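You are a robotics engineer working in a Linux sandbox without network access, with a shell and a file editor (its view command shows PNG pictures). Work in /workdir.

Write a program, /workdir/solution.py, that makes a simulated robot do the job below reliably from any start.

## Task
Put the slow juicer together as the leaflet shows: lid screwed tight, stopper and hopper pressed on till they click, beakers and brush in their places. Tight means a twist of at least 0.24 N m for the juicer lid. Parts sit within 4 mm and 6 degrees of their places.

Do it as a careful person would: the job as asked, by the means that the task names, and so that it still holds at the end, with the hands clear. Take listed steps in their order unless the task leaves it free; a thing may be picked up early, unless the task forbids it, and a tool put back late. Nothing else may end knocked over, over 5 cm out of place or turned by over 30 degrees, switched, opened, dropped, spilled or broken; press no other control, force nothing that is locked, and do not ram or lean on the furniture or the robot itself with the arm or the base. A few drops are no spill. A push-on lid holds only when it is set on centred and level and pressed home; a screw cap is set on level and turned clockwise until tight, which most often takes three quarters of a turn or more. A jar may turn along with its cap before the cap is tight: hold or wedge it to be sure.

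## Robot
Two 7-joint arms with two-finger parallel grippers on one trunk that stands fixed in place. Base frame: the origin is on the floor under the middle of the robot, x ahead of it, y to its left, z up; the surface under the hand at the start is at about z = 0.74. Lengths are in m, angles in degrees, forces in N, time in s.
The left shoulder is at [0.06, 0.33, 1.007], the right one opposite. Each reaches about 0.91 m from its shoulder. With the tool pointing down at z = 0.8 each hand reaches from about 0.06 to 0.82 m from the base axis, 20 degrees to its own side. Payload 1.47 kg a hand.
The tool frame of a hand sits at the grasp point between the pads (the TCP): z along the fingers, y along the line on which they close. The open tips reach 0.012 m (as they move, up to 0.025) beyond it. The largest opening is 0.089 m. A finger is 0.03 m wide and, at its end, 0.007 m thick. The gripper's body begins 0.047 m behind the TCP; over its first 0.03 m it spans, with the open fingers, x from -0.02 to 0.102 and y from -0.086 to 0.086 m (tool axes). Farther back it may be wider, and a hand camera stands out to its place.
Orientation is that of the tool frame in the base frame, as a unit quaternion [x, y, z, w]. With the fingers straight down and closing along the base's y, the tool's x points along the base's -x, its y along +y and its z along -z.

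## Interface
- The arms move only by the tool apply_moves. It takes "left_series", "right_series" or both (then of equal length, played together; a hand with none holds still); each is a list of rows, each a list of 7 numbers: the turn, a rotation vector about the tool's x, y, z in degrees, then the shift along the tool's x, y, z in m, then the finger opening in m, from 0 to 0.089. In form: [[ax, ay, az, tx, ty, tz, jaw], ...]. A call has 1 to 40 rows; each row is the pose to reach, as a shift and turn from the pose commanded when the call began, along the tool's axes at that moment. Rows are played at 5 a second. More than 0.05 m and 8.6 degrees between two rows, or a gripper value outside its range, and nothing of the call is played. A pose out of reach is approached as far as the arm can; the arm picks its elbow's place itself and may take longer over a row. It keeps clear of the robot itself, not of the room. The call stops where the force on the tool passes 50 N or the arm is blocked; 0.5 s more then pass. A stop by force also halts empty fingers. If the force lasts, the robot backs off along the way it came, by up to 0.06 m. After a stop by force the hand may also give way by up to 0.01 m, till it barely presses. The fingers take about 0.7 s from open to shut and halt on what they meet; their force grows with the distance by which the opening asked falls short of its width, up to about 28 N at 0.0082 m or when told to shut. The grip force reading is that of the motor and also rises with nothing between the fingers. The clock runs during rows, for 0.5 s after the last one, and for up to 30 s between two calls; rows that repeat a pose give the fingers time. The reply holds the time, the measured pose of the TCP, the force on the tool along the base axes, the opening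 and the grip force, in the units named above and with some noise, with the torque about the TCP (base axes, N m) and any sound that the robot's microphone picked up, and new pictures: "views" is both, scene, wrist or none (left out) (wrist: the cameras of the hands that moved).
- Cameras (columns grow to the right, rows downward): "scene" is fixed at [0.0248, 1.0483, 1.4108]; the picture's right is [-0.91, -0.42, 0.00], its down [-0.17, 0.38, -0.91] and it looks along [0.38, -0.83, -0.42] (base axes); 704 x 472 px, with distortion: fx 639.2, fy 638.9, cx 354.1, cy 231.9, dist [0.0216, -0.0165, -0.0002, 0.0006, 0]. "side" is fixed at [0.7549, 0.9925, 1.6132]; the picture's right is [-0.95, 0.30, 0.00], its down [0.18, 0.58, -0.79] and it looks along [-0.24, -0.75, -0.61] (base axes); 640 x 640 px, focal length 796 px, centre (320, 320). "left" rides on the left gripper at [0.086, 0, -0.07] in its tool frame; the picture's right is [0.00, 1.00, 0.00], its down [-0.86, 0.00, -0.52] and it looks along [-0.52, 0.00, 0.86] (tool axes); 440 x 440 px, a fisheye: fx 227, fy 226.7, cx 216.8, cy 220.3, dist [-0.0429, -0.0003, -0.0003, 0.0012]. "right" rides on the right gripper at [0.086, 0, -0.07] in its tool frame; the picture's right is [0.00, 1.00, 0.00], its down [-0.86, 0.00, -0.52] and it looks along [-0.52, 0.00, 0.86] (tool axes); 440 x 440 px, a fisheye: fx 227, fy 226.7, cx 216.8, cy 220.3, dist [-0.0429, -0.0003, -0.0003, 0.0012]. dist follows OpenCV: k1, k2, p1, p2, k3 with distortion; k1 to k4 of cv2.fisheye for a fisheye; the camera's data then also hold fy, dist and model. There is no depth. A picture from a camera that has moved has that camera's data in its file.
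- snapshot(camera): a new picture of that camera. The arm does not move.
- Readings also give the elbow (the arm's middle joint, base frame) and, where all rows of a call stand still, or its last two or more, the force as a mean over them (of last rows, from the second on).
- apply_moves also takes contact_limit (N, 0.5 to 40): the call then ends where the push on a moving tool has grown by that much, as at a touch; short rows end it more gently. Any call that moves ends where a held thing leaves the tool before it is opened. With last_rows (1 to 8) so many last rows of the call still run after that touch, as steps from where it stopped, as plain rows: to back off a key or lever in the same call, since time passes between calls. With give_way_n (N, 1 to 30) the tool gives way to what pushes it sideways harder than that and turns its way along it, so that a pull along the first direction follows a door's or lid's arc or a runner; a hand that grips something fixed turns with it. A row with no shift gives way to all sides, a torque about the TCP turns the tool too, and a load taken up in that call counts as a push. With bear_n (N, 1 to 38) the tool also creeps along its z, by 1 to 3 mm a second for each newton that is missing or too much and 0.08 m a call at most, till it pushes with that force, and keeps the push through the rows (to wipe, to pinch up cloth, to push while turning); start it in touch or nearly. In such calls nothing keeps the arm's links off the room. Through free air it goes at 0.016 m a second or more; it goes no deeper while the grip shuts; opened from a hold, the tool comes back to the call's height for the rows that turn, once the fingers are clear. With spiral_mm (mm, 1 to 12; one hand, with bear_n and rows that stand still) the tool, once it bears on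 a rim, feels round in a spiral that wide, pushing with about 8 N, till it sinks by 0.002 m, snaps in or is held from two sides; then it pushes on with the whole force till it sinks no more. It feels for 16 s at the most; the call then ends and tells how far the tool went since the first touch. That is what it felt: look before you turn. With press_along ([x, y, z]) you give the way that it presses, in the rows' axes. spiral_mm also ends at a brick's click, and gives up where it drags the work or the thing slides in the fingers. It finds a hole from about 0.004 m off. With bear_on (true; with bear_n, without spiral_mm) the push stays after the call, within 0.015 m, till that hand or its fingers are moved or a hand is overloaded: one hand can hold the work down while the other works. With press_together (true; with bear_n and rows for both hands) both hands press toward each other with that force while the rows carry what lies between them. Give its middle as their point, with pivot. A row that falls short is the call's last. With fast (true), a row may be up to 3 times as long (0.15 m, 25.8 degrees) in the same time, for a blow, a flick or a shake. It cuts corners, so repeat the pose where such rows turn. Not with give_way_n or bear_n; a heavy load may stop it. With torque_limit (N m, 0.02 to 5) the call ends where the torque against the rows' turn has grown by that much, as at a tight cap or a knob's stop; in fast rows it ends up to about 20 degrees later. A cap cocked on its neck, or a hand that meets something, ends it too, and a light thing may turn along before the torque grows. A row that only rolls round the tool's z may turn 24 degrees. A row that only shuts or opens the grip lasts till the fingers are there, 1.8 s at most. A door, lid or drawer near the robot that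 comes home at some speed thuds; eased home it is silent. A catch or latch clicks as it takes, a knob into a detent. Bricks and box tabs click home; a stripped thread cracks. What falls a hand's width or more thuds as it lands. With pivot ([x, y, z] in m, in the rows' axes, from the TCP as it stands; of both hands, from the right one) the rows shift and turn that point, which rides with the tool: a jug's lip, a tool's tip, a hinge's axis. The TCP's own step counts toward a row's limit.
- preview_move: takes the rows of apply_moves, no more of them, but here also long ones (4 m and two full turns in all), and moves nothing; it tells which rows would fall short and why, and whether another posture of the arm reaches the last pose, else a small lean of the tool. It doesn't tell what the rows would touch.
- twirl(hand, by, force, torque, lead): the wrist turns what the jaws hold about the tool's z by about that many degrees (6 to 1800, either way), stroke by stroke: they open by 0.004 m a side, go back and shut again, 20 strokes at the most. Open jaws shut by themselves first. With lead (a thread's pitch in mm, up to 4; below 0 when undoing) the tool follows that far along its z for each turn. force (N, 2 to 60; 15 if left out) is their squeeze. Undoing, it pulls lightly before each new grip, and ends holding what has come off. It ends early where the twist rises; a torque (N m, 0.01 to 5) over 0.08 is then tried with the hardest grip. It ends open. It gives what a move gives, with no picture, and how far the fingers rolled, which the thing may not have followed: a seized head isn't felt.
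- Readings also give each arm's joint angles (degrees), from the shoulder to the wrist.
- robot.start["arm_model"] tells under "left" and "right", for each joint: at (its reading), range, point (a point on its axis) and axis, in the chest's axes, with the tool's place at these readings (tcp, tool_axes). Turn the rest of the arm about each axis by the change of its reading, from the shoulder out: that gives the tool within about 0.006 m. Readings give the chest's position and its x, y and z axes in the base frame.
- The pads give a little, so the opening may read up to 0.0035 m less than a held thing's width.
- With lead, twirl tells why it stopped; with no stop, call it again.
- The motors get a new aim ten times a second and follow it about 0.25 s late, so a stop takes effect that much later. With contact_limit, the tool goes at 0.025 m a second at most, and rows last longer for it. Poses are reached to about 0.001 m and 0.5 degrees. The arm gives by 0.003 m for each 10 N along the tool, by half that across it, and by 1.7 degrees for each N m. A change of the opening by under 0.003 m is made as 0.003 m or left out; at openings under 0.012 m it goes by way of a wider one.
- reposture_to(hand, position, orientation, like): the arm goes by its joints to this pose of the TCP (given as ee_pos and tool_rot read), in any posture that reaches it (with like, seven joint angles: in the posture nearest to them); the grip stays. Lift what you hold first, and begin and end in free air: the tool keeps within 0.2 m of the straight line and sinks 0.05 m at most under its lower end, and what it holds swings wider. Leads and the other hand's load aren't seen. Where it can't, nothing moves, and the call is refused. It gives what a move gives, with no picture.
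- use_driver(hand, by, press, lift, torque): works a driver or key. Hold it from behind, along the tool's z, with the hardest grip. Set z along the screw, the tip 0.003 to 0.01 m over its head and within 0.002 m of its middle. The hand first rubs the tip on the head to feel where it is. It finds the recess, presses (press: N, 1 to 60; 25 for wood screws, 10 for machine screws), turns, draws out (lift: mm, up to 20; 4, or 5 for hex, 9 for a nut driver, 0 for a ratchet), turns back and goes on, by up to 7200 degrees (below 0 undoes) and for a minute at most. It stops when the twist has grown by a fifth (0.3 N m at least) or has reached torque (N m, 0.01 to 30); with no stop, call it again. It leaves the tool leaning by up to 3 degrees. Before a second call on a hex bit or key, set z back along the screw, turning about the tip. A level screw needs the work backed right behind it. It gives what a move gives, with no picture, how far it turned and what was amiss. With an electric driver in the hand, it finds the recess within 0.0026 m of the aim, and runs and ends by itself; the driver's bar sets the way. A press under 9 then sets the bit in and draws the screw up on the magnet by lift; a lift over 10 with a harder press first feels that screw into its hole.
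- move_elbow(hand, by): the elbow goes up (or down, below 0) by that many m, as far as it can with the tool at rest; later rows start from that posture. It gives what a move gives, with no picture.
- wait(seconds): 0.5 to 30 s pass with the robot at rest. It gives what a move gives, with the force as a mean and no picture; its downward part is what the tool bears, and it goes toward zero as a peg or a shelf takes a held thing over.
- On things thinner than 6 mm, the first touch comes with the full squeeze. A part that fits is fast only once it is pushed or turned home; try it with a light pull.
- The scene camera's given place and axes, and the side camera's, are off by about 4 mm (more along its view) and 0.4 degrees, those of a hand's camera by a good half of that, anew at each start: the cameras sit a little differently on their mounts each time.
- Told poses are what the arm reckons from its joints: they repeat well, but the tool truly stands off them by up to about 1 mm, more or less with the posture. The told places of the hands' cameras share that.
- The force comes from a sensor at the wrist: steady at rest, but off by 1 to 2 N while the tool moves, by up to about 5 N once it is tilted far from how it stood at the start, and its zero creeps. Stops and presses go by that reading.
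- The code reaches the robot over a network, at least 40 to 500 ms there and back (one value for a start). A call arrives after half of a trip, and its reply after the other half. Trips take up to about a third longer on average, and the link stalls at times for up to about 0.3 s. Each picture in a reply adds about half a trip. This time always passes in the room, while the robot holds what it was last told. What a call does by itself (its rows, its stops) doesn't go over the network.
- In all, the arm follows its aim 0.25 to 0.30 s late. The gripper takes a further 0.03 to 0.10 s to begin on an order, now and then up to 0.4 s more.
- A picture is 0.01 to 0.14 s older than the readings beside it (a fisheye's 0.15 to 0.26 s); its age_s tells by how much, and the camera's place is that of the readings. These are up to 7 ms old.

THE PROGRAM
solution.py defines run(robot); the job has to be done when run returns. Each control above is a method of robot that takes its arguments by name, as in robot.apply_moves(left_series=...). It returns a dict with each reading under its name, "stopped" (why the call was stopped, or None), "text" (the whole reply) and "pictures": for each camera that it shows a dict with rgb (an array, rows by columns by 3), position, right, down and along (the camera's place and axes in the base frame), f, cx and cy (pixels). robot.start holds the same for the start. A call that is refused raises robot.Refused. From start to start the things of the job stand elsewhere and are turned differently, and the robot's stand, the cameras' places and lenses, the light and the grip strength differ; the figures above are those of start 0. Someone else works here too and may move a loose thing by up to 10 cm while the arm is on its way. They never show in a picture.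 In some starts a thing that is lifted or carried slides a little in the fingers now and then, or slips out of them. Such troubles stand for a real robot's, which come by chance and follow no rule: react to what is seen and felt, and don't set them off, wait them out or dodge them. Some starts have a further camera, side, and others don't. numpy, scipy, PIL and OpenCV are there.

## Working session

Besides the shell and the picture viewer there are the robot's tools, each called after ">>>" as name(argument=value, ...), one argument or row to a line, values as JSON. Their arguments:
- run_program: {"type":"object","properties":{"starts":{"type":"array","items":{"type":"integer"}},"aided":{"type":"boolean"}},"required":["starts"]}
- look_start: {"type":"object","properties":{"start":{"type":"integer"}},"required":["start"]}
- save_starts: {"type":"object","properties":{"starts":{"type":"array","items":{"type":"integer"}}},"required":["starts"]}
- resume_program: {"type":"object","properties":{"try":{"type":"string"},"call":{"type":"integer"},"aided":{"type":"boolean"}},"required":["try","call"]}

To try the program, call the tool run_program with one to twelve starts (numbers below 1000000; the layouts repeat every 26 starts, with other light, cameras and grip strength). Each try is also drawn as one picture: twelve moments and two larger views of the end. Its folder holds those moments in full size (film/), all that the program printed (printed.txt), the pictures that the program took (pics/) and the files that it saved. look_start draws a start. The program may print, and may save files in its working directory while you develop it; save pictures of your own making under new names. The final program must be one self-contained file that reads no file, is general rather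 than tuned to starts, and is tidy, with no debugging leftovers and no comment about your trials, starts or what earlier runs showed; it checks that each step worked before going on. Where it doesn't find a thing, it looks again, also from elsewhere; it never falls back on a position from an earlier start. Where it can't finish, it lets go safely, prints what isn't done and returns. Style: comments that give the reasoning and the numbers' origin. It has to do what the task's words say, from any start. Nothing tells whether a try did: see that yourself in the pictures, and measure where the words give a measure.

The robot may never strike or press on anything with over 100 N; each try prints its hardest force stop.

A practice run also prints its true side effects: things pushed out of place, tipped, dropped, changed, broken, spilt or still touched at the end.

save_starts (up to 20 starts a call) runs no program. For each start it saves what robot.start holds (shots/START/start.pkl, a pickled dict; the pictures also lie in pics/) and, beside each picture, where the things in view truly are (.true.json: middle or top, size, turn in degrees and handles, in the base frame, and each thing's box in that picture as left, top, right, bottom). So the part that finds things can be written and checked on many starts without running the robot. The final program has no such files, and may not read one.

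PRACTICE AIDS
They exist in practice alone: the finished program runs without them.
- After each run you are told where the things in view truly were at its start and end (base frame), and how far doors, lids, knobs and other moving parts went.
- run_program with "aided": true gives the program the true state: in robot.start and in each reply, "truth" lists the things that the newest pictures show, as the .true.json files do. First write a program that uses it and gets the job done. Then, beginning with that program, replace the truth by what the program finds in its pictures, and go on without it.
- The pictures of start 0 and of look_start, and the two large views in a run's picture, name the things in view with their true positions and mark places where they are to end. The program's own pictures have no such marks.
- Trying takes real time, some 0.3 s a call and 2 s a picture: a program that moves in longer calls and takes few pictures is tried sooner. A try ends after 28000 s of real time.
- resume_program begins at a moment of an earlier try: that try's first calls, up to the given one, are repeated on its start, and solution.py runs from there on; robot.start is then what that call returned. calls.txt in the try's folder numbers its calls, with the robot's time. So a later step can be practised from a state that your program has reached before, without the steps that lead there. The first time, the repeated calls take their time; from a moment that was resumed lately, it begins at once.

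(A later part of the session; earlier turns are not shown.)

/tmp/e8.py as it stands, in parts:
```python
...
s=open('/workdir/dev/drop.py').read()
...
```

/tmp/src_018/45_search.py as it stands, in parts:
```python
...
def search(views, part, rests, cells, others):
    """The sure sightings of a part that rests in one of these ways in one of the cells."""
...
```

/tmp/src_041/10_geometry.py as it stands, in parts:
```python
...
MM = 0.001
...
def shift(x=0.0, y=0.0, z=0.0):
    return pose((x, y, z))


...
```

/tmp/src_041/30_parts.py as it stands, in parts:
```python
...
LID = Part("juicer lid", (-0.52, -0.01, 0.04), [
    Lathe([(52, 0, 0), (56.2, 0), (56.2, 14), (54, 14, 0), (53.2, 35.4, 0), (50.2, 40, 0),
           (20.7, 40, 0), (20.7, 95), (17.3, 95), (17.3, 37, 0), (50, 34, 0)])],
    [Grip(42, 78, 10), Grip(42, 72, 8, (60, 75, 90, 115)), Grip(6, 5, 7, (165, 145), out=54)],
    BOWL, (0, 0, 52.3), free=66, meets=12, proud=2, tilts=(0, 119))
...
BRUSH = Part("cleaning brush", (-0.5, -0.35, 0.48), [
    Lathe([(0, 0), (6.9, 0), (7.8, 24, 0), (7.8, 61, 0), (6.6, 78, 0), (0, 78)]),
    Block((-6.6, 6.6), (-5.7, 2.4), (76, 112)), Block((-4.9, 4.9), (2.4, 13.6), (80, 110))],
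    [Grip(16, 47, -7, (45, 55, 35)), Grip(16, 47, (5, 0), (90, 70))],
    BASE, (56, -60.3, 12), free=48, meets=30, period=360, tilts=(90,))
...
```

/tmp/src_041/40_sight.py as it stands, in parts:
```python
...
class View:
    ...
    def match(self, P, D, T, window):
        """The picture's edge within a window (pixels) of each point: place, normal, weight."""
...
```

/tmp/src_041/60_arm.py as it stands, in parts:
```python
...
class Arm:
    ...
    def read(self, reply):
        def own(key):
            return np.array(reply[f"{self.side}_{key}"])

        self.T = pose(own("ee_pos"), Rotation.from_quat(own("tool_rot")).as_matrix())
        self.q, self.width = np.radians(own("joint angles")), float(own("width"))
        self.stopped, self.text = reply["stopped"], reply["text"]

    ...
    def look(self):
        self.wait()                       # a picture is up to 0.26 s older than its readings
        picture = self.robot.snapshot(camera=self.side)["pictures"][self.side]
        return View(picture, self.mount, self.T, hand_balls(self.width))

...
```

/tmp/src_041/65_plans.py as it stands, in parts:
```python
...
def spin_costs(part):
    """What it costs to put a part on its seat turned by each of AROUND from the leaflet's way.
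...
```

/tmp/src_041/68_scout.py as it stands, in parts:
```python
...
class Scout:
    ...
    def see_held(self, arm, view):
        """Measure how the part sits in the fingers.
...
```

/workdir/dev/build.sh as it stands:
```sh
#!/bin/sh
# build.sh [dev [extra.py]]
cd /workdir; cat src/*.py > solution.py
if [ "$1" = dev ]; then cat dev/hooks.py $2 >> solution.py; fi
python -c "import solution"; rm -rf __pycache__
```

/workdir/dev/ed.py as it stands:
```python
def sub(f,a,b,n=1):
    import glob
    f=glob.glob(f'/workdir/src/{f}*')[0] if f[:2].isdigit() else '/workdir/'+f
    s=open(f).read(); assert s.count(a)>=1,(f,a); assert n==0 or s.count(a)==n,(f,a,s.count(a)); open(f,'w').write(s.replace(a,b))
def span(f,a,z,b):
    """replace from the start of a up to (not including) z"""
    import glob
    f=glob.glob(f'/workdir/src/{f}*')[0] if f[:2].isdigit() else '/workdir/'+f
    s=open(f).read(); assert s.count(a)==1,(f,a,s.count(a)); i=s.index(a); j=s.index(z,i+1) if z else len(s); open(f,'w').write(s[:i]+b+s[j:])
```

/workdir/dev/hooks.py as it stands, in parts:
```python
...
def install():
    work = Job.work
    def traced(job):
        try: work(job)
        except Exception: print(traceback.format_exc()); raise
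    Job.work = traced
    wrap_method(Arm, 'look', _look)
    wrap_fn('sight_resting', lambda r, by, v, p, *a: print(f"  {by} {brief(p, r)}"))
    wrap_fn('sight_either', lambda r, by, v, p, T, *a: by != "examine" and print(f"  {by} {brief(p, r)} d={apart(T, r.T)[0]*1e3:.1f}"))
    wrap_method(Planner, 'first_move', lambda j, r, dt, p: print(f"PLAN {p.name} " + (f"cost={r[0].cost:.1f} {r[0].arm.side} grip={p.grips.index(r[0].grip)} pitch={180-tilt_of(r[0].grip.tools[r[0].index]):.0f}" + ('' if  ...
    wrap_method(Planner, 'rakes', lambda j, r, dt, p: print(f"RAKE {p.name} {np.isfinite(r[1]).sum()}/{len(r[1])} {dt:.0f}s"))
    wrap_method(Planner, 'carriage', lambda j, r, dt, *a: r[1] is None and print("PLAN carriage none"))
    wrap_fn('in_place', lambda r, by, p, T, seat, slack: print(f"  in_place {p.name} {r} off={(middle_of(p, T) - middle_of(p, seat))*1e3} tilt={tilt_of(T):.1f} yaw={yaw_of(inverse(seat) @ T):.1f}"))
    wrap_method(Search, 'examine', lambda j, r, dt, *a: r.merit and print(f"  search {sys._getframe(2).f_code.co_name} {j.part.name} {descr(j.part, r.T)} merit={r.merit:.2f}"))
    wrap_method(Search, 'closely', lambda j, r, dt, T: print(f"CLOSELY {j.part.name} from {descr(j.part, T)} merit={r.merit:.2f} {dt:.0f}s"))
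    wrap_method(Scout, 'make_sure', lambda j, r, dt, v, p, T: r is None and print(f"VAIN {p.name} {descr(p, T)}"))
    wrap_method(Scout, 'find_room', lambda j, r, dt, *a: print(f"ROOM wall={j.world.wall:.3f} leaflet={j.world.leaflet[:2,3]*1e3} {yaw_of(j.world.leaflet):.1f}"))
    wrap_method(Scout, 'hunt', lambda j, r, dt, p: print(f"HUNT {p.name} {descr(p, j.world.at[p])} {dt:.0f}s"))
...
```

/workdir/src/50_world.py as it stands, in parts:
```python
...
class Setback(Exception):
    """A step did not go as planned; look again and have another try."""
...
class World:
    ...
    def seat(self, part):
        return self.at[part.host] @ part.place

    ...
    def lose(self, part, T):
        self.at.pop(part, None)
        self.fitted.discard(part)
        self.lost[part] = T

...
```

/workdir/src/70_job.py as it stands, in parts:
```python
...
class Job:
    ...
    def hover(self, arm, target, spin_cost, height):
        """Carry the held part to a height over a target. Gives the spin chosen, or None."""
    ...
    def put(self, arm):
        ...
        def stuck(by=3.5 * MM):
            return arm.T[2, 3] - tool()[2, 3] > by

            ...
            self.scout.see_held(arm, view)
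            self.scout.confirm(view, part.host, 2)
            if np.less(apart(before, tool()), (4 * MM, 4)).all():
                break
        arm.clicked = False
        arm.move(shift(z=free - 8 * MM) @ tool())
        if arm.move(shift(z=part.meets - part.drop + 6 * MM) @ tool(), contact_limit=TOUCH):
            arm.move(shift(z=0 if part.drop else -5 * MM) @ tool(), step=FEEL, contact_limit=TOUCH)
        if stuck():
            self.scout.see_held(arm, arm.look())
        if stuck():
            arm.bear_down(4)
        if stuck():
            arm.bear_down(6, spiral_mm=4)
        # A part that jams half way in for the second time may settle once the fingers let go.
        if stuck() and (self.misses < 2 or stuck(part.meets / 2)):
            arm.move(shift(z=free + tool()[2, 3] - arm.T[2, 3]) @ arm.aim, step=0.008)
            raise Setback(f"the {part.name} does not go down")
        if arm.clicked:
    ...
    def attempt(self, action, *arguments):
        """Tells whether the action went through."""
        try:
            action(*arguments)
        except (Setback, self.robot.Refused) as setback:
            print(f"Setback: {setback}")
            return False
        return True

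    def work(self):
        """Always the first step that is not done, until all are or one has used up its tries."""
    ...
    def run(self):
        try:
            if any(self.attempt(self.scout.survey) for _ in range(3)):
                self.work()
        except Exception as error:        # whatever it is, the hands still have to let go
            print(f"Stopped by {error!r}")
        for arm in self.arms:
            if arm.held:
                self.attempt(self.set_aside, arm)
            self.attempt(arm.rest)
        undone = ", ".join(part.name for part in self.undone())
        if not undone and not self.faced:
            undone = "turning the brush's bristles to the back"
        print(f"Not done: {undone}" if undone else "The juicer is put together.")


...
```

```bash
cd /workdir; awk '/PLAN cleaning brush/{f=1} f' runs/044_start323/printed.txt | cut -c1-260 | head -60; cat src/60_arm.py | sed -n 1,215p
```

```text
PLAN cleaning brush cost=4.7 left grip=0 pitch=55 0.2s
    #307 t=613.3 repos r p=[ 332.6 -257.2 1046.6] F=[0.0, -0.1, 0.2] M=[0.03, 0.01, -0.01] w=47.9 q=[-8, -41, 16, 137, 11, 83, 3] {} 
    #308 t=614.4 repos r p=[ 300.1 -329.8 1046.6] F=[-0.1, 0.0, 0.1] M=[0.0, 0.02, -0.01] w=47.9 q=[-10, -49, 6, 142, 5, 86, -6] {} 
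    #309 t=615.5 apply l p=[ 299.9  329.8 1047.1] F=[0.0, 0.0, 0.0] M=[0.0, 0.01, -0.01] w=35.6 q=[-10, -48, 6, 142, 5, 86, -6] {'left_series': 1} 
    #310 t=618.7 repos l p=[420.5 -51.6 883. ] F=[-0.1, -0.4, 0.8] M=[0.1, 0.03, 0.01] w=35.6 q=[104, 10, -56, 134, 74, 18, -84] {} 
    #311 t=619.9 wait l p=[420.3 -51.5 883. ] F=[-0.1, -0.3, 0.7] M=[0.09, 0.02, 0.01] w=35.6 q=[104, 10, -56, 135, 74, 18, -84] {} 
  confirm cleaning brush s=0.66 n=144 c=[430.3 -85.6 747.8] yaw=113.2 tilt=90.0 | err=[-0.7 -0.6 -0.2] tyaw=27.0 ttilt=90
    #313 t=623.9 apply l p=[419.8 -52.2 810.6] F=[0.0, -0.2, 0.7] M=[0.07, 0.04, 0.0] w=35.6 q=[95, 24, -48, 131, 100, 24, -105] {'left_series': 4, 'contact_limit': 6} 
    #314 t=625.0 wait l p=[419.7 -52.2 810.8] F=[0.0, -0.2, 0.7] M=[0.07, 0.02, 0.0] w=35.6 q=[95, 24, -48, 131, 100, 24, -105] {} 
  confirm cleaning brush s=0.61 n=191 c=[430.2 -85.6 747.8] yaw=113.4 tilt=90.0 | err=[-0.8 -0.6 -0.2] tyaw=27.0 ttilt=90
    #316 t=628.1 apply l p=[429.7 -75.8 773.6] F=[-0.1, -0.3, 0.7] M=[0.09, 0.02, 0.02] w=35.6 q=[92, 34, -45, 125, 108, 28, -107] {'left_series': 4, 'contact_limit': 6} 
    #317 t=629.5 apply l p=[429.7 -75.8 773.8] F=[-0.1, -0.3, 0.7] M=[0.08, 0.02, 0.01] w=15.8 q=[92, 34, -45, 125, 108, 28, -107] {'left_series': 1} 
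    #318 t=631.4 apply l p=[429.5 -76.  809.3] F=[0.0, -0.2, 0.4] M=[0.08, 0.03, -0.01] w=15.8 q=[94, 28, -47, 127, 99, 26, -101] {'left_series': 6} 
    #319 t=640.5 apply l p=[484.9 -66.2 864.5] F=[0.3, -0.3, -0.3] M=[0.01, 0.04, 0.04] w=15.8 q=[121, 56, -70, 128, 25, 6, -123] {'left_series': 40} 
    #320 t=642.0 apply l p=[488.7 -66.3 865.6] F=[0.3, -0.2, -0.2] M=[0.0, 0.03, 0.02] w=15.8 q=[121, 58, -70, 129, 22, 1, -126] {'left_series': 4} 
    #321 t=643.2 wait l p=[488.6 -66.4 865.6] F=[0.3, -0.2, -0.2] M=[0.01, 0.04, 0.03] w=15.8 q=[121, 58, -70, 129, 22, 1, -126] {} 
  swung cleaning brush s=0.61 n=177 c=[513.5 -62.2 856.3] yaw=1.5 tilt=0.4 | err=[-0.5 -0.2  1.3] tyaw=-1.0 ttilt=1 d=1.6
  confirm base s=0.61 n=562 c=[577.8 -12.5 814.5] yaw=-90.7 tilt=0.0 | err=[ 1.8 -0.5 -0.5] tyaw=-91.0 ttilt=0
    #323 t=644.7 apply l p=[492.2 -66.9 856.8] F=[0.3, -0.2, 0.1] M=[0.01, 0.07, 0.03] w=15.8 q=[118, 57, -67, 130, 21, -3, -127] {'left_series': 1} 
    #324 t=645.6 apply l p=[492.1 -67.1 853.2] F=[0.4, -0.1, 0.2] M=[0.0, 0.09, 0.02] w=15.8 q=[118, 58, -67, 130, 21, -3, -127] {'left_series': 1, 'contact_limit': 4} 
    #325 t=647.9 apply l p=[491.6 -67.7 842.8] F=[0.4, -0.2, 0.0] M=[0.0, 0.07, 0.03] w=15.8 q=[117, 59, -66, 130, 21, -4, -126] {'left_series': 21, 'contact_limit': 4} ["stopped in row 8 (left hand): the force on the tool changed by as much as was asked; the 
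    #326 t=649.0 wait l p=[491.7 -67.8 843. ] F=[0.4, -0.3, 0.0] M=[0.01, 0.08, 0.03] w=15.8 q=[117, 59, -66, 130, 21, -4, -126] {} 
  swung cleaning brush s=0.51 n=143 c=[510.6 -64.3 833.4] yaw=4.2 tilt=10.5 | err=[-5.4  0.7  0.4] tyaw=-3.0 ttilt=1 d=16.3
    #328 t=651.3 apply l p=[491.6 -67.2 835.6] F=[0.2, -0.2, 0.0] M=[0.0, 0.05, 0.02] w=15.8 q=[117, 60, -65, 130, 21, -5, -125] {'left_series': 5, 'bear_n': 4} 
    #329 t=669.8 apply l p=[492.8 -64.1 817.4] F=[1.2, -1.4, 4.6] M=[-0.07, -0.1, 0.0] w=15.8 q=[114, 60, -62, 131, 18, -10, -122] {'left_series': 5, 'bear_n': 6, 'spiral_mm': 4} ['the left tool went since the first touch: [0.0007, 0.0032, -0.0011]']
    #330 t=671.4 apply l p=[492.7 -64.  817.4] F=[0.4, -0.2, 0.2] M=[0.01, 0.07, 0.03] w=35.6 q=[114, 60, -62, 131, 18, -10, -121] {'left_series': 1} 
    #331 t=672.9 apply l p=[454.7 -59.  840.2] F=[0.4, -0.2, 0.1] M=[0.0, 0.06, 0.02] w=35.6 q=[124, 57, -67, 137, 18, -6, -121] {'left_series': 4} 
    #332 t=674.1 wait l p=[454.9 -59.2 839.9] F=[0.4, -0.1, 0.1] M=[0.0, 0.05, 0.02] w=35.6 q=[124, 57, -67, 136, 18, -6, -121] {} 
  sight_seated cleaning brush s=0.59 n=139 c=[514.4 -63.6 809.1] yaw=1.5 tilt=1.3 | err=[-0.6 -0.6  1.1] tyaw=2.0 ttilt=0 d=2.4
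  in_place cleaning brush True off=[-2.4  0.7  1.1] tilt=1.3 yaw=92.1
  in_place cleaning brush True off=[-2.4  0.7  1.1] tilt=1.3 yaw=92.1
  in_place cleaning brush True off=[-2.4  0.7  1.1] tilt=1.3 yaw=92.1
    #334 t=676.3 apply l p=[454.7 -59.9 902. ] F=[0.3, -0.4, 0.2] M=[0.02, 0.06, 0.05] w=35.6 q=[131, 52, -77, 137, 14, 0, -125] {'left_series': 4} 
    #335 t=678.4 repos l p=[ 426.6  -31.6 1202.1] F=[0.4, 0.0, -0.1] M=[-0.02, 0.03, 0.0] w=35.6 q=[161, 42, -124, 119, 4, 39, -142] {} 
    #336 t=680.2 repos l p=[486.9 131.6 928.8] F=[0.1, -0.1, -0.5] M=[0.03, 0.01, 0.01] w=35.6 q=[119, 18, -91, 126, 2, 50, -106] {} 
    #337 t=682.2 repos l p=[420.7 199.6 889.2] F=[-0.1, -0.1, -0.3] M=[0.03, 0.0, -0.02] w=35.6 q=[79, -4, -62, 131, 4, 62, -73] {} 
    #338 t=684.9 repos l p=[ 299.7  330.4 1047.1] F=[0.1, 0.2, -0.3] M=[-0.04, 0.02, -0.01] w=35.6 q=[-9, -48, 6, 142, 5, 86, -6] {} 
    #339 t=686.0 apply r p=[ 300.2 -329.5 1046.8] F=[-0.2, -0.6, 0.4] M=[0.09, -0.02, -0.01] w=36.0 q=[-10, -48, 7, 142, 5, 86, -6] {'right_series': 1} 
    #340 t=688.7 repos r p=[ 382.9 -148.3 1166.8] F=[-0.3, -0.5, 0.3] M=[0.08, -0.04, -0.01] w=36.0 q=[-8, -21, 28, 102, 10, 97, 20] {} 
    #341 t=691.8 repos r p=[ 516.2 -111.9  903. ] F=[-1.5, -1.2, -0.4] M=[0.17, -0.18, -0.16] w=36.0 q=[55, 12, -46, 124, 60, 59, 61] {} 
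    #342 t=694.6 apply r p=[515.5 -83.3 869. ] F=[-1.1, -1.1, -0.3] M=[0.15, -0.15, -0.12] w=36.0 q=[55, 18, -42, 123, 67, 57, 57] {'right_series': 4, 'contact_limit': 6} 
    #343 t=695.9 apply r p=[515.7 -83.5 869.3] F=[-1.0, -1.1, 0.0] M=[0.17, -0.16, -0.12] w=15.8 q=[55, 18, -42, 123, 67, 57, 57] {'right_series': 1} 
    #344 t=699.9 apply r p=[498.6 -66.6 869. ] F=[-2.4, 0.0, 2.4] M=[0.11, -0.18, 0.01] w=15.8 q=[89, 29, -47, 115, 151, -20, 77] {'right_series': 16, 'contact_limit': 8} 
    #345 t=701.2 apply r p=[498.5 -66.9 868.8] F=[-2.0, -0.2, 0.6] M=[0.07, -0.16, -0.01] w=36.0 q=[89, 29, -47, 115, 151, -20, 77] {'right_series': 1} 
    #346 t=702.7 apply r p=[469.7 -66.9 903. ] F=[-2.1, 0.0, 0.5] M=[0.06, -0.19, -0.02] w=36.0 q=[99, 22, -53, 118, 148, -26, 79] {'right_series': 4} 
    #347 t=703.9 wait r p=[470.  -66.6 902.9] F=[-2.0, 0.1, 0.5] M=[0.05, -0.18, -0.02] w=36.0 q=[99, 22, -52, 118, 148, -26, 79] {} 
  sight_seated cleaning brush s=0.74 n=114 c=[517.  -65.3 808.8] yaw=-90.9 tilt=1.1 | err=[-1.   0.7  0.8] tyaw=-90.0 ttilt=0 d=1.8
  in_place cleaning brush True off=[-3.4  2.6  0.8] tilt=1.1 yaw=-0.3
  in_place cleaning brush True off=[-3.4  2.6  0.8] tilt=1.1 yaw=-0.3
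  in_place cleaning brush True off=[-3.4  2.6  0.8] tilt=1.1 yaw=-0.3
    #349 t=708.1 repos r p=[ 469.6  -66.1 1102.6] F=[-2.4, -0.2, 0.8] M=[0.08, -0.19, -0.01] w=36.0 q=[97, 10, -55, 92, 156, -55, 55] {} 
    #350 t=710.5 repos r p=[ 597.8   -2.7 1359.9] F=[-3.7, -1.6, -1.6] M=[0.27, -0.2, -0.3] w=36.0 q=[45, -5, -15, 97, 84, 22, 37] {} 
    #351 t=712.9 repos r p=[ 382.4 -147.9 1167.3] F=[0.1, -0.7, 0.2] M=[0.1, 0.02, -0.01] w=36.0 q=[-8, -21, 28, 102, 10, 97, 20] {} 
    #352 t=714.8 repos r p=[ 300.5 -330.3 1046.7] F=[0.1, -0.5, 0.2] M=[0.07, 0.01, -0.02] w=36.0 q=[-9, -48, 6, 142, 4, 86, -5] {} 
    #353 t=716.1 apply l p=[ 300.   329.5 1047.6] F=[-0.1, 0.1, -0.1] M=[-0.02, -0.02, -0.01] w=88.9 q=[-9, -48, 6, 142, 5, 86, -6] {'left_series': 1} 
    #354 t=719.9 repos l p=[ 533.2   -3.3 1075.6] F=[-0.2, 0.4, -0.2] M=[-0.05, -0.04, -0.01] w=88.9 q=[48, 23, -18, 70, 7, 88, -149] {} 
    #355 t=721.2 wait l p=[ 533.2   -3.2 1075.4] F=[-0.1, 0.0, -0.1] M=[-0.01, 0.0, -0.01] w=88.9 q=[48, 23, -18, 70, 7, 88, -149] {} 
    #357 t=728.2 repos l p=[ 593.6   31.4 1075.5] F=[0.0, 0.2, -0.1] M=[-0.02, -0.01, -0.01] w=88.9 q=[38, 32, -16, 56, 8, 93, 85] {} 
    #358 t=729.4 wait l p=[ 593.5   31.4 1075.6] F=[0.0, 0.1, -0.1] M=[-0.02, 0.0, -0.01] w=88.9 q=[38, 32, -16, 56, 8, 93, 85] {} 
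    #360 t=733.6 repos l p=[ 299.3  330.  1046.4] F=[-0.1, 0.1, -0.1] M=[-0.02, -0.01, -0.01] w=88.9 q=[-9, -49, 6, 143, 4, 86, -6] {} 


# ---------------------------------------------------------------------------
# One arm: its calls to the robot, and the planning of its ways
# ---------------------------------------------------------------------------

# Loose parts may be moved unseen, so hands travel above the tallest of them, which is 96 mm.
CRUISE = TABLE + 0.115


def underside(tools, balls):
    return (carry(tools, balls[:, :3])[..., 2] - balls[:, 3]).min(-1)


def aloft(tools, balls):
    """The tool poses, raised as far as it takes for all the balls to be at cruising height."""
    raised = tools.copy()
    raised[..., 2, 3] += np.maximum(0, CRUISE - underside(tools, balls))
    return raised


def ball_gap(middles, radii, others, other_radii):
    """The least gap between two sets of balls, for each of n postures."""
    squares = (np.sum(middles ** 2, -1)[..., None] + np.sum(others ** 2, -1)[..., None, :]
               - 2 * middles @ np.swapaxes(others, -1, -2))
    return (np.sqrt(np.abs(squares)) - radii[:, None] - other_radii).min((-1, -2))


class Arm:
    def __init__(self, robot, side, world):
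        self.robot, self.side, self.world = robot, side, world
        self.chain = Chain(robot.start, side)
        self.inward = -np.sign(self.chain.shoulder[1])
        self.column = self.chain.shoulder - np.outer([0.0, 0.07, 0.14, 0.21], UP)
        self.other = None
        self.mount = np.zeros(6)
        self.jaw = OPEN
        self.held = self.grip = None      # the part in the fingers, and how it was taken
        self.hold = None                  # its pose in the tool frame
        self.clicked = False
        self.read(robot.start)
        self.aim = self.T                 # the pose from which the next rows count
        # At rest the hand hangs close before its own shoulder, clear of the other arm's work.
        rest = pose(self.chain.shoulder + [0.24, 0, 0.04]) @ turn("z", 180) @ POINT_DOWN
        self.resting = self.chain.postures(rest[None], np.radians([10 * self.inward]))[0][0]

    # -- calls

    def read(self, reply):
        def own(key):
            return np.array(reply[f"{self.side}_{key}"])

        self.T = pose(own("ee_pos"), Rotation.from_quat(own("tool_rot")).as_matrix())
        self.q, self.width = np.radians(own("joint angles")), float(own("width"))
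        self.stopped, self.text = reply["stopped"], reply["text"]

    def call(self, control, aim, **arguments):
        """One call to the robot. aim is the pose that it commands if nothing stops it, if known."""
        self.read(getattr(self.robot, control)(**arguments))
        # Rows count from the commanded pose, which the reading lags by up to 1 mm.
        arrived = aim is not None and not self.stopped and apart(self.T, aim)[0] < 4 * MM
        self.aim = aim if arrived else self.T
        self.clicked |= bool(re.search("heard:.*(snap|click)", self.text))
        if self.held and (self.width < self.grip.width / 3 or "left the tool" in self.text):
            lost, self.held = self.held, None
            self.world.lose(lost, standing(*middle_of(lost, self.T @ self.hold)[:2]))
            raise Setback(f"the {lost.name} slipped out of the fingers")

    def play(self, poses, **options):
        rows = inverse(self.aim) @ np.array(poses)
        spins = Rotation.from_matrix(rows[:, :3, :3]).as_rotvec(degrees=True)
        series = np.c_[spins, rows[:, :3, 3], np.full(len(rows), self.jaw)].tolist()
        self.call("apply_moves", None if "bear_n" in options else poses[-1],
                  **{f"{self.side}_series": series}, **options)

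    def line(self, A, B, step):
        distance, angle = apart(A, B)
        count = int(max(distance / step, angle / 6)) + 1
        return [between(A, B, (k + 1) / count) for k in range(count)]

    def move(self, *goals, step=0.02, **options):
        """Straight from goal to goal, a step a row. Tells whether nothing stopped it."""
        poses = [T for A, B in zip((self.aim, *goals), goals) for T in self.line(A, B, step)]
        for first in range(0, len(poses), 40):
            self.play(poses[first:first + 40], **options)
            if self.stopped:
                return False
        return True

    def bear_down(self, newtons, **options):
        """Press straight down for a second, however the tool leans."""
        down = -self.aim[2, :3]
        self.play([self.aim] * 5, bear_n=newtons, press_along=down.tolist(), **options)

    def set_jaw(self, jaw):
        if jaw != self.jaw:
            self.jaw = jaw
            self.play([self.aim])

    def wait(self):
        self.call("wait", self.aim, seconds=0.5)

    def look(self):
        self.wait()                       # a picture is up to 0.26 s older than its readings
        picture = self.robot.snapshot(camera=self.side)["pictures"][self.side]
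        return View(picture, self.mount, self.T, hand_balls(self.width))

    # -- clearance

    def balls(self):
        """Balls over the hand and what it holds, in the tool frame."""
        balls = hand_balls(self.width)
        if self.held:
            load = carry(self.hold, self.held.solid.points)
            balls = np.vstack([balls, np.c_[load, np.full(len(load), 2 * MM)]])
        return balls

    def body(self, q):
        """Middles and radii of a few balls over the whole arm, for the other one to avoid."""
        tools, points, axes = self.chain.forward(q[None])
        links, radii = self.chain.link_balls(points, axes)
        return (np.vstack([links[0], self.column, carry(tools[0], HAND_HULL[:, :3])]),
                np.r_[radii, [COLUMN] * len(self.column), HAND_HULL[:, 3]])

    def gaps(self, q, other, balls=None):
        """Clearances (n x k) of postures from the robot and, for links and balls, from the room."""
        tools, points, axes = self.chain.forward(q)
        links, radii = self.chain.link_balls(points, axes)
        sizes = HAND_HULL if balls is None else balls
        hand = carry(tools, sizes[:, :3])
        gaps = [self.world.gaps(links, radii).min(1),
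                ball_gap(links, radii, *other) - 0.02,
                ball_gap(hand, sizes[:, 3], *other) - 0.02,
                ball_gap(hand, sizes[:, 3], links[:, :4], radii[:4]) - 0.01,
                ball_gap(hand, sizes[:, 3], self.column, COLUMN) - 0.01]
        if balls is not None:
            gaps += [self.world.hand_gap(tools, balls), underside(tools, balls) - (CRUISE - 0.035)]
        return np.column_stack(gaps)

    # -- planning

    def follow(self, q, paths, other=None):
        """The cost of following each path of tool poses (n x m) from each posture.

        It grows with tightness and stretch, and is infinite where the arm cannot follow.
        The other arm is at rest, unless its posture is given.
        """
        other = self.other.body(self.other.resting if other is None else other)
        able, gap, bend = True, AMPLE, np.inf
        for goals in np.swapaxes(paths, 0, 1):
            q, reached = self.chain.solve(q, goals, rounds=7)
            able = able & reached & self.chain.easy(q)
            gap, bend = np.minimum(gap, self.gaps(q, other).min(1)), np.minimum(bend, q[:, 3])
        stretch = np.maximum(0, (60 - np.degrees(bend)) / 12) ** 2
        return np.where(able & (gap > 4 * MM), 3 * (1 - gap / AMPLE) + stretch, np.inf)

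    def reach(self, paths, cost, other=None):
        """For each path, the best posture to begin it in, and its cost added to the one given."""
        swivels = self.inward * np.array([10.0, 30.0, 55.0, -15.0])
        costs = np.full((len(paths), len(swivels)), np.inf)
        firsts = np.zeros((*costs.shape, 7))
        path, choice = np.nonzero(np.isfinite(cost)[:, None] & (costs > 0))
        if len(path):
            swivel = np.radians(swivels[choice])
            firsts[path, choice], able = self.chain.postures(paths[path, 0], swivel)
            path, choice = path[able], choice[able]
        if len(path):
            costs[path, choice] = (cost[path] + 0.15 * choice
                                   + self.follow(firsts[path, choice], paths[path], other))
        return firsts[np.arange(len(paths)), costs.argmin(1)], costs.min(1)

    def detours(self, q):
        """Postures above q, and drawn in from it toward the shoulder or the table's middle."""
        tool = self.chain.forward(q[None])[0][0]
        lures = (0, (0.0, 0.04, 0.14)), ([0.33, 0.2 * self.inward, 0], (0.08, 0.2))
        pulls = [far * unit((self.chain.shoulder + toward - tool[:3, 3]) * [1, 1, 0])
                 for toward, fars in lures for far in fars]
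        goals = np.array([pose(rise * UP + pull) @ tool
                          for rise in (0.0, 0.05, 0.12, 0.2, 0.3) for pull in pulls])[1:]
        found, reached = self.chain.solve(np.tile(q, (len(goals), 1)), goals, rounds=14)
        return found[reached]

    def wriggles(self, q):
        """Postures scattered round q, for a corner from which no plain detour leads."""
        return q + np.random.default_rng(0).normal(0, 0.35, (80, 7))

    def legs(self, a, b):
        """The postures that part the way from a to b into calls of reposture_to.

        Each stays well within what that control allows, so it has no cause to go another way.
        """
        path = self.chain.forward(np.linspace(a, b, 15))[0][:, :3, 3]
        if (norm(path - np.linspace(path[0], path[-1], 15)).max() < 0.13
                and path[:, 2].min() > path[[0, -1], 2].min() - 0.03):
            return [b]
        return self.legs(a, (a + b) / 2) + self.legs((a + b) / 2, b)

    def route(self, goal, stops):
        """The quickest clear way to a posture, if any: the postures to pass, joint by joint."""
        other, balls = self.other.body(self.other.q), self.balls()
        roomy = self.chain.easy(stops) & (self.gaps(stops, other, balls) > 0).all(1)
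        nodes = np.vstack([self.q, goal, stops[roomy]])
        ends = self.chain.forward(nodes[:2])[0][:, :3, 3]
        at_ends = self.gaps(nodes[:2], other, balls).clip(None, 0.012) - 3 * MM

        @cache
        def clear(a, b):
            length = np.abs(nodes[b] - nodes[a]) @ LEVERS
            q = np.linspace(nodes[a], nodes[b], int(length / 0.02) + 3)
            path = self.chain.forward(q)[0][:, :3, 3]
            # Close to a tight end the way may be as tight; farther off it keeps 2 cm.
            need = np.min(at_ends + 0.1 * norm(path[:, None] - ends)[..., None], 1)
            return all((self.gaps(q[k::3], other, balls) >= need[k::3].clip(None, 0.02)).all()
                       for k in range(3))
```

```bash
cd /workdir && python - <<'E'
import glob,re
for f in sorted(glob.glob('runs/0[2-4]*_start*/printed.txt')):
    L=open(f).read().split('\n')
    out=[]
    for i,l in enumerate(L):
        if l.startswith('  swung') and i>1 and 'stopped in row' in L[i-2] and 'wait' in L[i-1]:
            m=re.match(r'  swung (.*?) s=(\S+) n=(\d+) (UNSURE )?.*?tilt=(\S+)(?: \| err=(\[.*?\]).*ttilt=(\S+))? d=(\S+)',l)
            nxt=[('B' if "'bear_n': 4}" in x else 'S' if 'spiral' in x else 'X' if 'does not go down' in x else '') for x in L[i+1:i+12]]
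            out.append(f"{m[1].split()[-1]} s{m[2]} {'U' if m[4] else ''} tilt{m[5]} d{m[8]} {m[6] or ''} t{m[7] or '?'} {''.join(nxt)}")
    if out: print(f.split('/')[1], ' ; '.join(out))
E
echo; python - <<'E'
import glob,re
# base error at the brush hover (aided runs), against that of the last earlier measurement
for f in sorted(glob.glob('/workdir/runs/0[2-4]*_start*/printed.txt')):
    L=open(f).read().split('\n'); last=None
    for i,l in enumerate(L):
        if re.match(r'  \w+ base s=',l) and 'UNSURE' not in l:
            m=re.search(r'c=(\[.*?\]) yaw=(\S+).*?(?:err=(\[.*?\]))?(?: tyaw.*)?$',l)
            if L[i-1].startswith('  swung cleaning brush'):
                b=re.search(r'err=(\[.*?\])',L[i-1]); st=[re.search(r'stopped in row (\d+)',x) for x in L[i+1:i+5]]
                print(f.split('/')[3],'before',last,'now',m[1],m[2],m[3],'brush',b and b[1],'stop',[s[1] for s in st if s])
            last=(m[3] or m[1],m[2])
E
```

```text
020_start3 stopper s0.77  tilt0.4 d0.3 [0.5 1.2 0.4] t2 BS ; lid s0.58  tilt0.4 d0.9 [ 0.2 -0.9  0.6] t1 BS ; pusher s0.68  tilt1.1 d1.9 [-0.3 -1.   5.5] t3 BSX ; pusher s0.69  tilt1.0 d1.4 [0.  0.2 5.1] t3 BSX ; pusher s0.77  tilt1.0 d0.6 [-0.6 -0.7  0.7] t0 BS
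020_start5 lid s0.67  tilt0.4 d0.7 [ 1.   1.  -0.2] t1 BS ; pusher s0.54  tilt0.5 d0.7 [ 0.4 -0.   5.4] t4 BSX ; pusher s0.74  tilt0.8 d1.1 [ 0.2 -0.3  5. ] t3 BSX ; pusher s0.83  tilt0.4 d0.7 [0.3 0.4 4.9] t3 BSX ; pusher s0.81  tilt0.2 d0.5 [ 0.5 -0.3  4.7] t3 BSX ; pusher s0.80  tilt0.6 d0.7 [-0.1  0.4  5.6] t4 BSX ; pusher s0.84  tilt0.9 d0.5 [-0.1 -0.4  5.2] t3 BSX ; pusher s0.79  tilt0.1 d0.2 [-0.7  1.   5.2] t5 BSX ; pusher s0.80  tilt0.2 d0.6 [-0.8  1.   5.4] t5 BSX
020_start6 stopper s0.76  tilt0.8 d0.6 [ 1.4 -0.1 -1. ] t0 B ; lid s0.55  tilt1.8 d2.4 [-0.1 -0.6 -0.4] t3 BS
021_start10 brush s0.36 U tilt0.5 d0.9 [ 0.2 -3.1  0.5] t6 BS
021_start12 hopper s0.77  tilt0.7 d0.7 [-0.4 -1.8  0.2] t0 B ; brush s0.35 U tilt1.4 d2.3 [ 0.6 -0.7  0.7] t6 BS
021_start7 stopper s0.94 U tilt0.2 d0.1 [ 0.7  0.4 -0.4] t0 BS
021_start9 lid s0.63  tilt2.0 d2.4 [-0.1 -0.8 -0.2] t2 B
022_start15 sieve s0.78  tilt0.4 d0.5 [ 0.5 -1.   0.5] t0 BSX ; sieve s0.75  tilt0.6 d0.4 [ 1.4 -1.6  0.2] t0 BSX ; sieve s0.86  tilt0.0 d0.6 [-0.1  0.  -0. ] t0 BSX ; sieve s0.84  tilt0.1 d0.9 [-0.5  0.4 -0.1] t0 BSX ; sieve s0.87  tilt0.2 d0.3 [-0.6 -0.9  0.2] t0 BSX
022_start16 beaker s0.71  tilt1.1 d6.0 [ 9.1 12.5 21.4] t0 BSX ; beaker s0.72  tilt0.1 d0.7 [ 9.5 13.8 21.9] t0 BSX ; lid s0.60  tilt1.8 d2.7 [-1.9 -2.2 -1.1] t0 B
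022_start17 hopper s0.70  tilt0.2 d0.3 [-1.4 -1.   1.4] t0 BS
026_start20 brush s0.66  tilt0.2 d0.4 [ 4.  -0.6  2.8] t8 BSX ; brush s0.57  tilt0.4 d1.1 [ 3.  -0.7  2.1] t4 BS
026_start22 auger s0.52  tilt0.2 d0.3 [0.  0.9 0.1] t0 BS
026_start25 hopper s0.73  tilt0.2 d0.4 [-0.5 -0.7  1.9] t0 BS
027_start17 stopper s0.79  tilt0.3 d0.3 [ 0.5 -0.3  0.2] t0 BS
029_start26 beaker s0.82  tilt0.2 d0.4 [0.1 1.2 3. ] t2 BSX ; bowl s0.54  tilt0.2 d0.3 [0.3 0.5 0.8] t1 BSX ; bowl s0.53  tilt0.4 d0.5 [0.1 1.1 1.8] t1 BS
029_start27 auger s0.61  tilt0.4 d0.5 [-0.8  1.9  4.3] t2 BSX ; auger s0.57  tilt0.4 d5.7 [-0.4  0.9 -0.8] t0 
029_start28 stopper s0.85  tilt0.3 d0.5 [-0.3  1.5  0.3] t5 BS ; auger s0.54  tilt0.6 d2.1 [-0.4  0.1  1.5] t1 BS ; hopper s0.76  tilt0.7 d0.7 [0.  2.6 1.7] t1 BS
029_start31 lid s0.73  tilt0.9 d0.9 [-0.3  0.3  0.4] t1 BS
029_start40 auger s0.63  tilt3.7 d14.6 [ 0.6 -1.1 -4.5] t6 BS
029_start48 lid s0.68  tilt0.8 d1.2 [-1.  -0.6 -0.6] t1 B ; hopper s0.76  tilt0.2 d1.2 [0.3 2.2 3.9] t1 BS
031_start100 lid s0.61  tilt0.5 d0.8  t? BS
031_start101 lid s0.77  tilt1.8 d2.0  t? B
031_start102 brush s0.50  tilt0.1 d0.6  t? BS
031_start103 brush s0.57  tilt0.6 d1.9  t? BS
031_start105 auger s0.70  tilt0.5 d1.2  t? BS
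033_start134 hopper s0.74  tilt0.9 d0.9  t? BS ; brush s0.63  tilt0.4 d1.0  t? BS
033_start135 lid s0.69  tilt1.2 d1.5  t? B
033_start161 lid s0.63  tilt1.4 d1.3  t? BS
034_start138 hopper s0.68  tilt0.4 d0.6 [0.2 0.8 1.5] t0 BS
034_start152 sieve s0.74  tilt0.9 d0.3 [-0.6 -1.5 -0.4] t0 BSX ; sieve s0.69  tilt0.8 d0.9 [-0.1 -1.1 -0.1] t0 BSX ; sieve s0.85  tilt0.2 d0.4 [-0.8 -0.3  0.2] t0 BSX ; sieve s0.86  tilt0.1 d0.2 [-0.5 -0.4  0.1] t0 BSX ; sieve s0.73  tilt0.4 d0.2 [-0.4 -1.   0.1] t0 BSX ; sieve s0.75  tilt0.3 d0.4 [-0.1 -1.4  0.2] t0 BSX
035_start143 bowl s0.50  tilt0.1 d0.7 [-1.3  1.1  0.7] t0 BS
039_start191 lid s0.63  tilt2.1 d3.2 [-1.7 -0.1 -0.2] t0 BS
040_start191 stopper s0.87  tilt0.4 d0.2 [-1.6 -2.   0.7] t2 BS ; lid s0.65  tilt0.7 d1.5 [-0.2 -0.7 -0.1] t1 BS ; hopper s0.64  tilt0.5 d0.5 [-1.9 -1.1  0.9] t1 BS
040_start248 stopper s0.63  tilt0.3 d0.3 [-0.5 -0.5 -0.7] t0 B ; lid s0.67  tilt1.9 d2.6 [-0.4  2.5  0.8] t0 BS
040_start255 lid s0.68  tilt0.2 d0.6 [ 0.4 -1.2 -0.2] t0 BS ; brush s0.59  tilt0.8 d0.8 [1.9 0.7 1. ] t5 BS
044_start323 lid s0.64  tilt1.0 d1.7 [0.6 0.2 0.1] t2 B ; brush s0.51  tilt10.5 d16.3 [-5.4  0.7  0.4] t1 BS

020_start3 before ('[ 0.8 -0.4 -0.5]', '-89.9') now [594.3 -18.2 814.5] -89.9 [ 0.3 -0.2 -0.5] brush [-1.7 -0.4  3.1] stop []
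020_start3 before ('[ 0.3 -0.2 -0.5]', '-89.9') now [594.3 -18.3 814.5] -89.9 [ 0.3 -0.3 -0.5] brush [-2.6  0.   2.9] stop ['19']
020_start4 before ('[ 0.1 -1.9 -0.5]', '9.6') now [642.2  27.9 814.5] 9.4 [-0.8 -0.1 -0.5] brush [-1.1  0.6  0.8] stop ['21']
020_start5 before ('[ 0.6 -0.6 -0.5]', '84.5') now [582.4 -23.  814.5] 84.6 [-1.6  0.  -0.5] brush [-0.3  1.2 -0.6] stop ['21']
020_start6 before ('[-1.1  0.9 -0.5]', '-92.9') now [604.5 -25.6 814.5] -93.0 [ 1.5  1.4 -0.5] brush [-0.1  2.1  0.6] stop ['20']
021_start10 before ('[ 1.3  1.4 -0.5]', '-89.8') now [592.9 -30.3 814.5] -90.3 [ 2.9 -0.3 -0.5] brush [ 1.  -2.5  1.9] stop []
021_start10 before ('[ 2.9 -0.3 -0.5]', '-90.3') now [592.8 -30.2 814.5] -90.3 [ 2.8 -0.2 -0.5] brush [ 1.4 -4.1  1.8] stop ['8']
021_start11 before ('[-1.1 -0.7 -0.5]', '-90.7') now [576.  -10.4 814.5] -90.9 [-0.   1.6 -0.5] brush [0.2 2.5 1.1] stop ['20']
021_start12 before ('[-0.3 -0.9 -0.5]', '-86.6') now [600.9 -26.  814.5] -86.5 [ 1.9  2.  -0.5] brush [ 0.2 -1.5  2. ] stop []
021_start12 before ('[ 1.9  2.  -0.5]', '-86.5') now [600.5 -25.7 814.5] -86.6 [ 1.5  2.3 -0.5] brush [ 0.5 -2.   1.1] stop ['18']
021_start8 before ('[ 0.2 -0.3 -0.5]', '-90.9') now [591.8 -40.6 814.5] -90.9 [-0.2 -0.6 -0.5] brush [ 2.2  0.3 -1.3] stop ['21']
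021_start9 before ('[ 0.  -0.7 -0.5]', '-83.1') now [623.6  -6.4 814.5] -83.3 [-1.4 -0.4 -0.5] brush [-0.8  0.2 -0.7] stop ['21']
022_start16 before ('[-0.5  0.4 -0.5]', '-93.8') now [597.9 -27.  814.5] -94.2 [ 1.9  1.  -0.5] brush [0.9 1.5 1.3] stop ['20']
022_start17 before ('[-0.5 -0.3 -0.5]', '-87.5') now [594.2 -31.4 814.5] -87.4 [-0.8 -1.4 -0.5] brush [-2.3 -0.3  1.4] stop ['21']
022_start19 before ('[-0.9  0.2 -0.5]', '-96.6') now [592.3 -72.  814.5] -96.6 [-0.7 -0.  -0.5] brush [-4.7 -0.8  1. ] stop ['20']
026_start20 before ('[ 0.6  0.  -0.5]', '-89.7') now [591.5 -16.1 814.5] -90.0 [ 2.5 -1.1 -0.5] brush [ 3.5 -0.4  1.6] stop []
026_start20 before ('[ 2.5 -1.1 -0.5]', '-90.0') now [592.  -15.8 814.5] -89.8 [ 3.  -0.8 -0.5] brush [ 3.2 -0.4  2.6] stop ['6']
026_start20 before ('[ 3.  -0.8 -0.5]', '-89.8') now [592.3 -16.  814.5] -89.9 [ 3.3 -1.  -0.5] brush [ 3.7 -0.2  2.3] stop []
026_start20 before ('[ 3.3 -1.  -0.5]', '-89.9') now [592.1 -16.6 814.5] -90.1 [ 3.1 -1.6 -0.5] brush [ 3.2 -0.6  1.9] stop ['7']
026_start21 before ('[-0.4  1.6 -0.5]', '-92.7') now [589.8 -23.6 814.5] -92.7 [ 2.8  1.4 -0.5] brush [ 0.3  1.8 -0. ] stop ['21']
026_start22 before ('[ 0.8  0.8 -0.5]', '-88.4') now [ 583.4 -114.9  814.5] -89.0 [ 0.4  0.1 -0.5] brush [ 0.6  1.1 -1.3] stop ['21']
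026_start23 before ('[-0.7 -0.4 -0.5]', '-89.9') now [590.3 -30.4 814.5] -90.1 [ 0.3 -0.4 -0.5] brush [ 1.4  1.3 -1.1] stop ['21']
026_start24 before ('[ 0.4 -1.2 -0.5]', '-87.8') now [609.1 -48.2 814.5] -88.1 [ 0.1 -1.2 -0.5] brush [ 0.3 -0.1 -1.3] stop ['21']
026_start25 before ('[-1.8  0.1 -0.5]', '-89.8') now [574.5 -50.4 814.5] -90.3 [ 0.5 -0.4 -0.5] brush [ 2.1 -0.2 -0. ] stop ['21']
029_start26 before ('[ 0.8 -1.  -0.5]', '-92.3') now [578.4 -39.2 814.5] -92.1 [-0.6 -0.2 -0.5] brush [-2.5 -0.2  3.5] stop []
029_start26 before ('[-0.6 -0.2 -0.5]', '-92.1') now [578.1 -39.1 814.5] -92.0 [-0.9 -0.1 -0.5] brush [-3.2  0.1  2.7] stop ['20']
029_start27 before ('[-1.1  1.5 -0.5]', '-85.9') now [580.8 -23.4 814.5] -86.0 [-2.2 -1.4 -0.5] brush [0.2 0.2 0.2] stop ['21']
029_start28 before ('[-0.3 -0.5 -0.5]', '-90.1') now [589.4 -30.6 814.5] -90.0 [-0.6 -0.6 -0.5] brush [-1.  -0.3 -0.7] stop ['21']
029_start31 before ('[-0.4 -0.5 -0.5]', '84.6') now [584.  -24.4 814.5] 84.5 [-0.  -1.4 -0.5] brush [ 1.9 -0.7  0. ] stop ['21']
029_start40 before ('[ 0.2 -0.7 -0.5]', '-89.1') now [ 574.5 -126.5  814.5] -89.5 [-1.5  0.5 -0.5] brush [-1.3 -0.5 -1.4] stop ['21']
029_start48 before ('[-0.8  0.  -0.5]', '-88.8') now [ 584.9 -116.3  814.5] -88.7 [ 1.9 -1.3 -0.5] brush [ 1.  -0.2 -0.8] stop ['21']
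031_start100 before ('[ 583.3 -113.7  814.5]', '-88.6') now [ 584.7 -114.9  814.5] -88.7 None brush None stop ['21']
031_start101 before ('[590.4 -29.2 814.5]', '-89.9') now [589.5 -29.5 814.5] -90.0 None brush None stop ['21']
031_start102 before ('[609.3 -46.4 814.5]', '-87.9') now [612.1 -47.1 814.5] -88.4 None brush None stop ['7']
031_start103 before ('[574.8 -49.6 814.5]', '-90.0') now [578.1 -51.8 814.5] -89.9 None brush None stop []
031_start103 before ('[578.1 -51.8 814.5]', '-89.9') now [578.3 -51.7 814.5] -90.0 None brush None stop ['6']
031_start104 before ('[578.1 -39.  814.5]', '-92.3') now [580.6 -39.7 814.5] -92.3 None brush None stop []
031_start104 before ('[580.6 -39.7 814.5]', '-92.3') now [580.3 -39.9 814.5] -92.3 None brush None stop ['20']
031_start105 before ('[582.7 -21.9 814.5]', '-86.1') now [581.3 -22.  814.5] -86.0 None brush None stop ['21']
033_start134 before ('[644.   28.  814.5]', '9.2') now [642.3  27.7 814.5] 9.3 None brush None stop []
033_start134 before ('[642.3  27.7 814.5]', '9.3') now [642.   28.5 814.5] 9.0 None brush None stop ['7']
033_start135 before ('[583.  -23.1 814.5]', '84.4') now [584.8 -24.5 814.5] 84.5 None brush None stop ['21']
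033_start161 before ('[583.9 -23.4 814.5]', '84.6') now [582.5 -23.8 814.5] 84.5 None brush None stop ['21']
034_start138 before ('[ 1.1  0.4 -0.5]', '-90.8') now [590.8 -39.6 814.5] -91.1 [-1.2  0.4 -0.5] brush [0.6 0.4 1. ] stop ['21']
034_start143 before ('[-0.7  2.2 -0.5]', '-89.9') now [ 590.9 -128.2  814.5] -90.1 [ 0.9  1.8 -0.5] brush [0.3 3.6 1.5] stop ['20']
034_start149 before ('[ 0.3 -0.3 -0.5]', '-96.4') now [593.  -72.4 814.5] -96.5 [ 0.  -0.4 -0.5] brush [-0.2 -1.9 -0.2] stop ['21']
034_start152 before ('[-1.2  1.9 -0.5]', '-88.6') now [ 582.4 -114.8  814.5] -88.8 [-0.6  0.2 -0.5] brush [ 0.2 -0.   0.7] stop ['21']
039_start191 before ('[ 0.4  0.1 -0.5]', '-83.2') now [623.2  -7.1 814.5] -83.2 [-1.8 -1.1 -0.5] brush [ 0.6 -0.  -1.4] stop ['21']
039_start197 before ('[ 0.3 -0.4 -0.5]', '-91.2') now [588.6 -81.7 814.5] -91.5 [-0.4  0.3 -0.5] brush [ 1.2  1.2 -0.6] stop []
039_start197 before ('[-0.4  0.3 -0.5]', '-91.5') now [588.2 -81.6 814.5] -91.6 [-0.8  0.4 -0.5] brush [ 0.9  0.7 -0.1] stop ['21']
040_start191 before ('[ 0.3 -0.1 -0.5]', '-83.1') now [625.3  -6.4 814.5] -83.0 [ 0.3 -0.4 -0.5] brush [ 0.5 -2.8  3.8] stop []
040_start191 before ('[ 0.3 -0.4 -0.5]', '-83.0') now [625.4  -6.3 814.5] -83.0 [ 0.4 -0.3 -0.5] brush [ 0.4 -2.8  3.8] stop ['20']
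040_start245 before ('[-0.3  1.4 -0.5]', '-90.7') now [578.8 -11.2 814.5] -91.2 [ 2.8  0.8 -0.5] brush [0.8 9.2 0.1] stop ['21']
040_start248 before ('[ 2.6  0.1 -0.5]', '-89.1') now [ 578.1 -127.   814.5] -89.5 [ 2.1  0.  -0.5] brush [0.4 0.3 0.4] stop ['21']
040_start255 before ('[ 1.3 -1.3 -0.5]', '-92.7') now [587.5 -24.5 814.5] -92.6 [ 0.5  0.5 -0.5] brush [1.7 0.1 0.8] stop []
040_start255 before ('[ 0.5  0.5 -0.5]', '-92.6') now [587.4 -24.7 814.5] -92.6 [ 0.4  0.3 -0.5] brush [1.6 1.  0.9] stop ['7']
044_start323 before ('[ 0.2  0.7 -0.5]', '-90.7') now [577.8 -12.5 814.5] -90.7 [ 1.8 -0.5 -0.5] brush [-0.5 -0.2  1.3] stop ['8']
```

```bash
cd /workdir && export OMP_NUM_THREADS=1 && python - <<'E'
exec(open('/workdir/dev/ed.py').read())
sub('70','''        if stuck():
            self.scout.see_held(arm, arm.look())
''','''        if stuck() and not stuck(15 * MM):            # it may only have slid in the fingers
            self.scout.see_held(arm, arm.look())
''')
sub('70','''        """Tells whether the action went through."""
        try:
            action(*arguments)
        except (Setback, self.robot.Refused) as setback:
''','''        """Tells whether the action went through."""
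        try:
            action(*arguments)
        except Exception as setback:      # whatever it is: try again, and let go in the end
''')
sub('70','''        try:
            if any(self.attempt(self.scout.survey) for _ in range(3)):
                self.work()
        except Exception as error:        # whatever it is, the hands still have to let go
            print(f"Stopped by {error!r}")
''','''        if any(self.attempt(self.scout.survey) for _ in range(3)):
            self.work()
''')
sub('dev/hooks.py','''    work = Job.work
    def traced(job):
        try: work(job)
        except Exception: print(traceback.format_exc()); raise
    Job.work = traced
''','''    attempt = Job.attempt
    def traced(job, action, *a):
        def act():
            try: action(*a)
            except Setback: raise
            except Exception: print(traceback.format_exc()); raise
        return attempt(job, act)
    Job.attempt = traced
''')
E
cat > dev/fault.py <<'E'

# ===== DEV: false alarms, to exercise the rarely run paths =====
_rng = np.random.default_rng(); _done = set()
def once(key, p):
    if key in _done: return False
    _done.add(key); hit = _rng.random() < p
    if hit: print('FAULT', key)
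    return hit
_put = Job.put
def put(job, arm):
    part = arm.held
    if once(('aside', part.name), 1 if part is BRUSH else 0.35):
        job.hover(arm, shift(z=part.proud + part.drop) @ job.world.seat(part), spin_costs(part), part.free - part.drop)
        job.misses = 2; raise Setback('FORCED aside')
    return _put(job, arm)
Job.put = put
_confirm = Scout.confirm
def confirm(s, view, part, reach):
    if once(('lose', part.name, sys._getframe(1).f_code.co_name, next((a.held.name for a in s.arms if a.held), '')), 0.13):
        s.world.lose(part, s.world.at[part]); raise Setback(f'FORCED loss of {part.name}')
    return _confirm(s, view, part, reach)
Scout.confirm = confirm
_check = Scout.check_place
def check_place(s, views, part, T):
    if once(('unseen', part.name, sys._getframe(1).f_code.co_name), 0.1):
        s.world.lose(part, T); raise Setback(f'FORCED unseen {part.name}')
    return _check(s, views, part, T)
Scout.check_place = check_place
_screw = Job.screw_lid
def screw_lid(job):
    arm = _screw(job)
    if once('cocked', 0.5):
        job.world.fitted.discard(LID); raise Setback('FORCED cocked lid')
    return arm
Job.screw_lid = screw_lid
E
dev/build.sh dev dev/fault.py
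```

```text
(no output)
```

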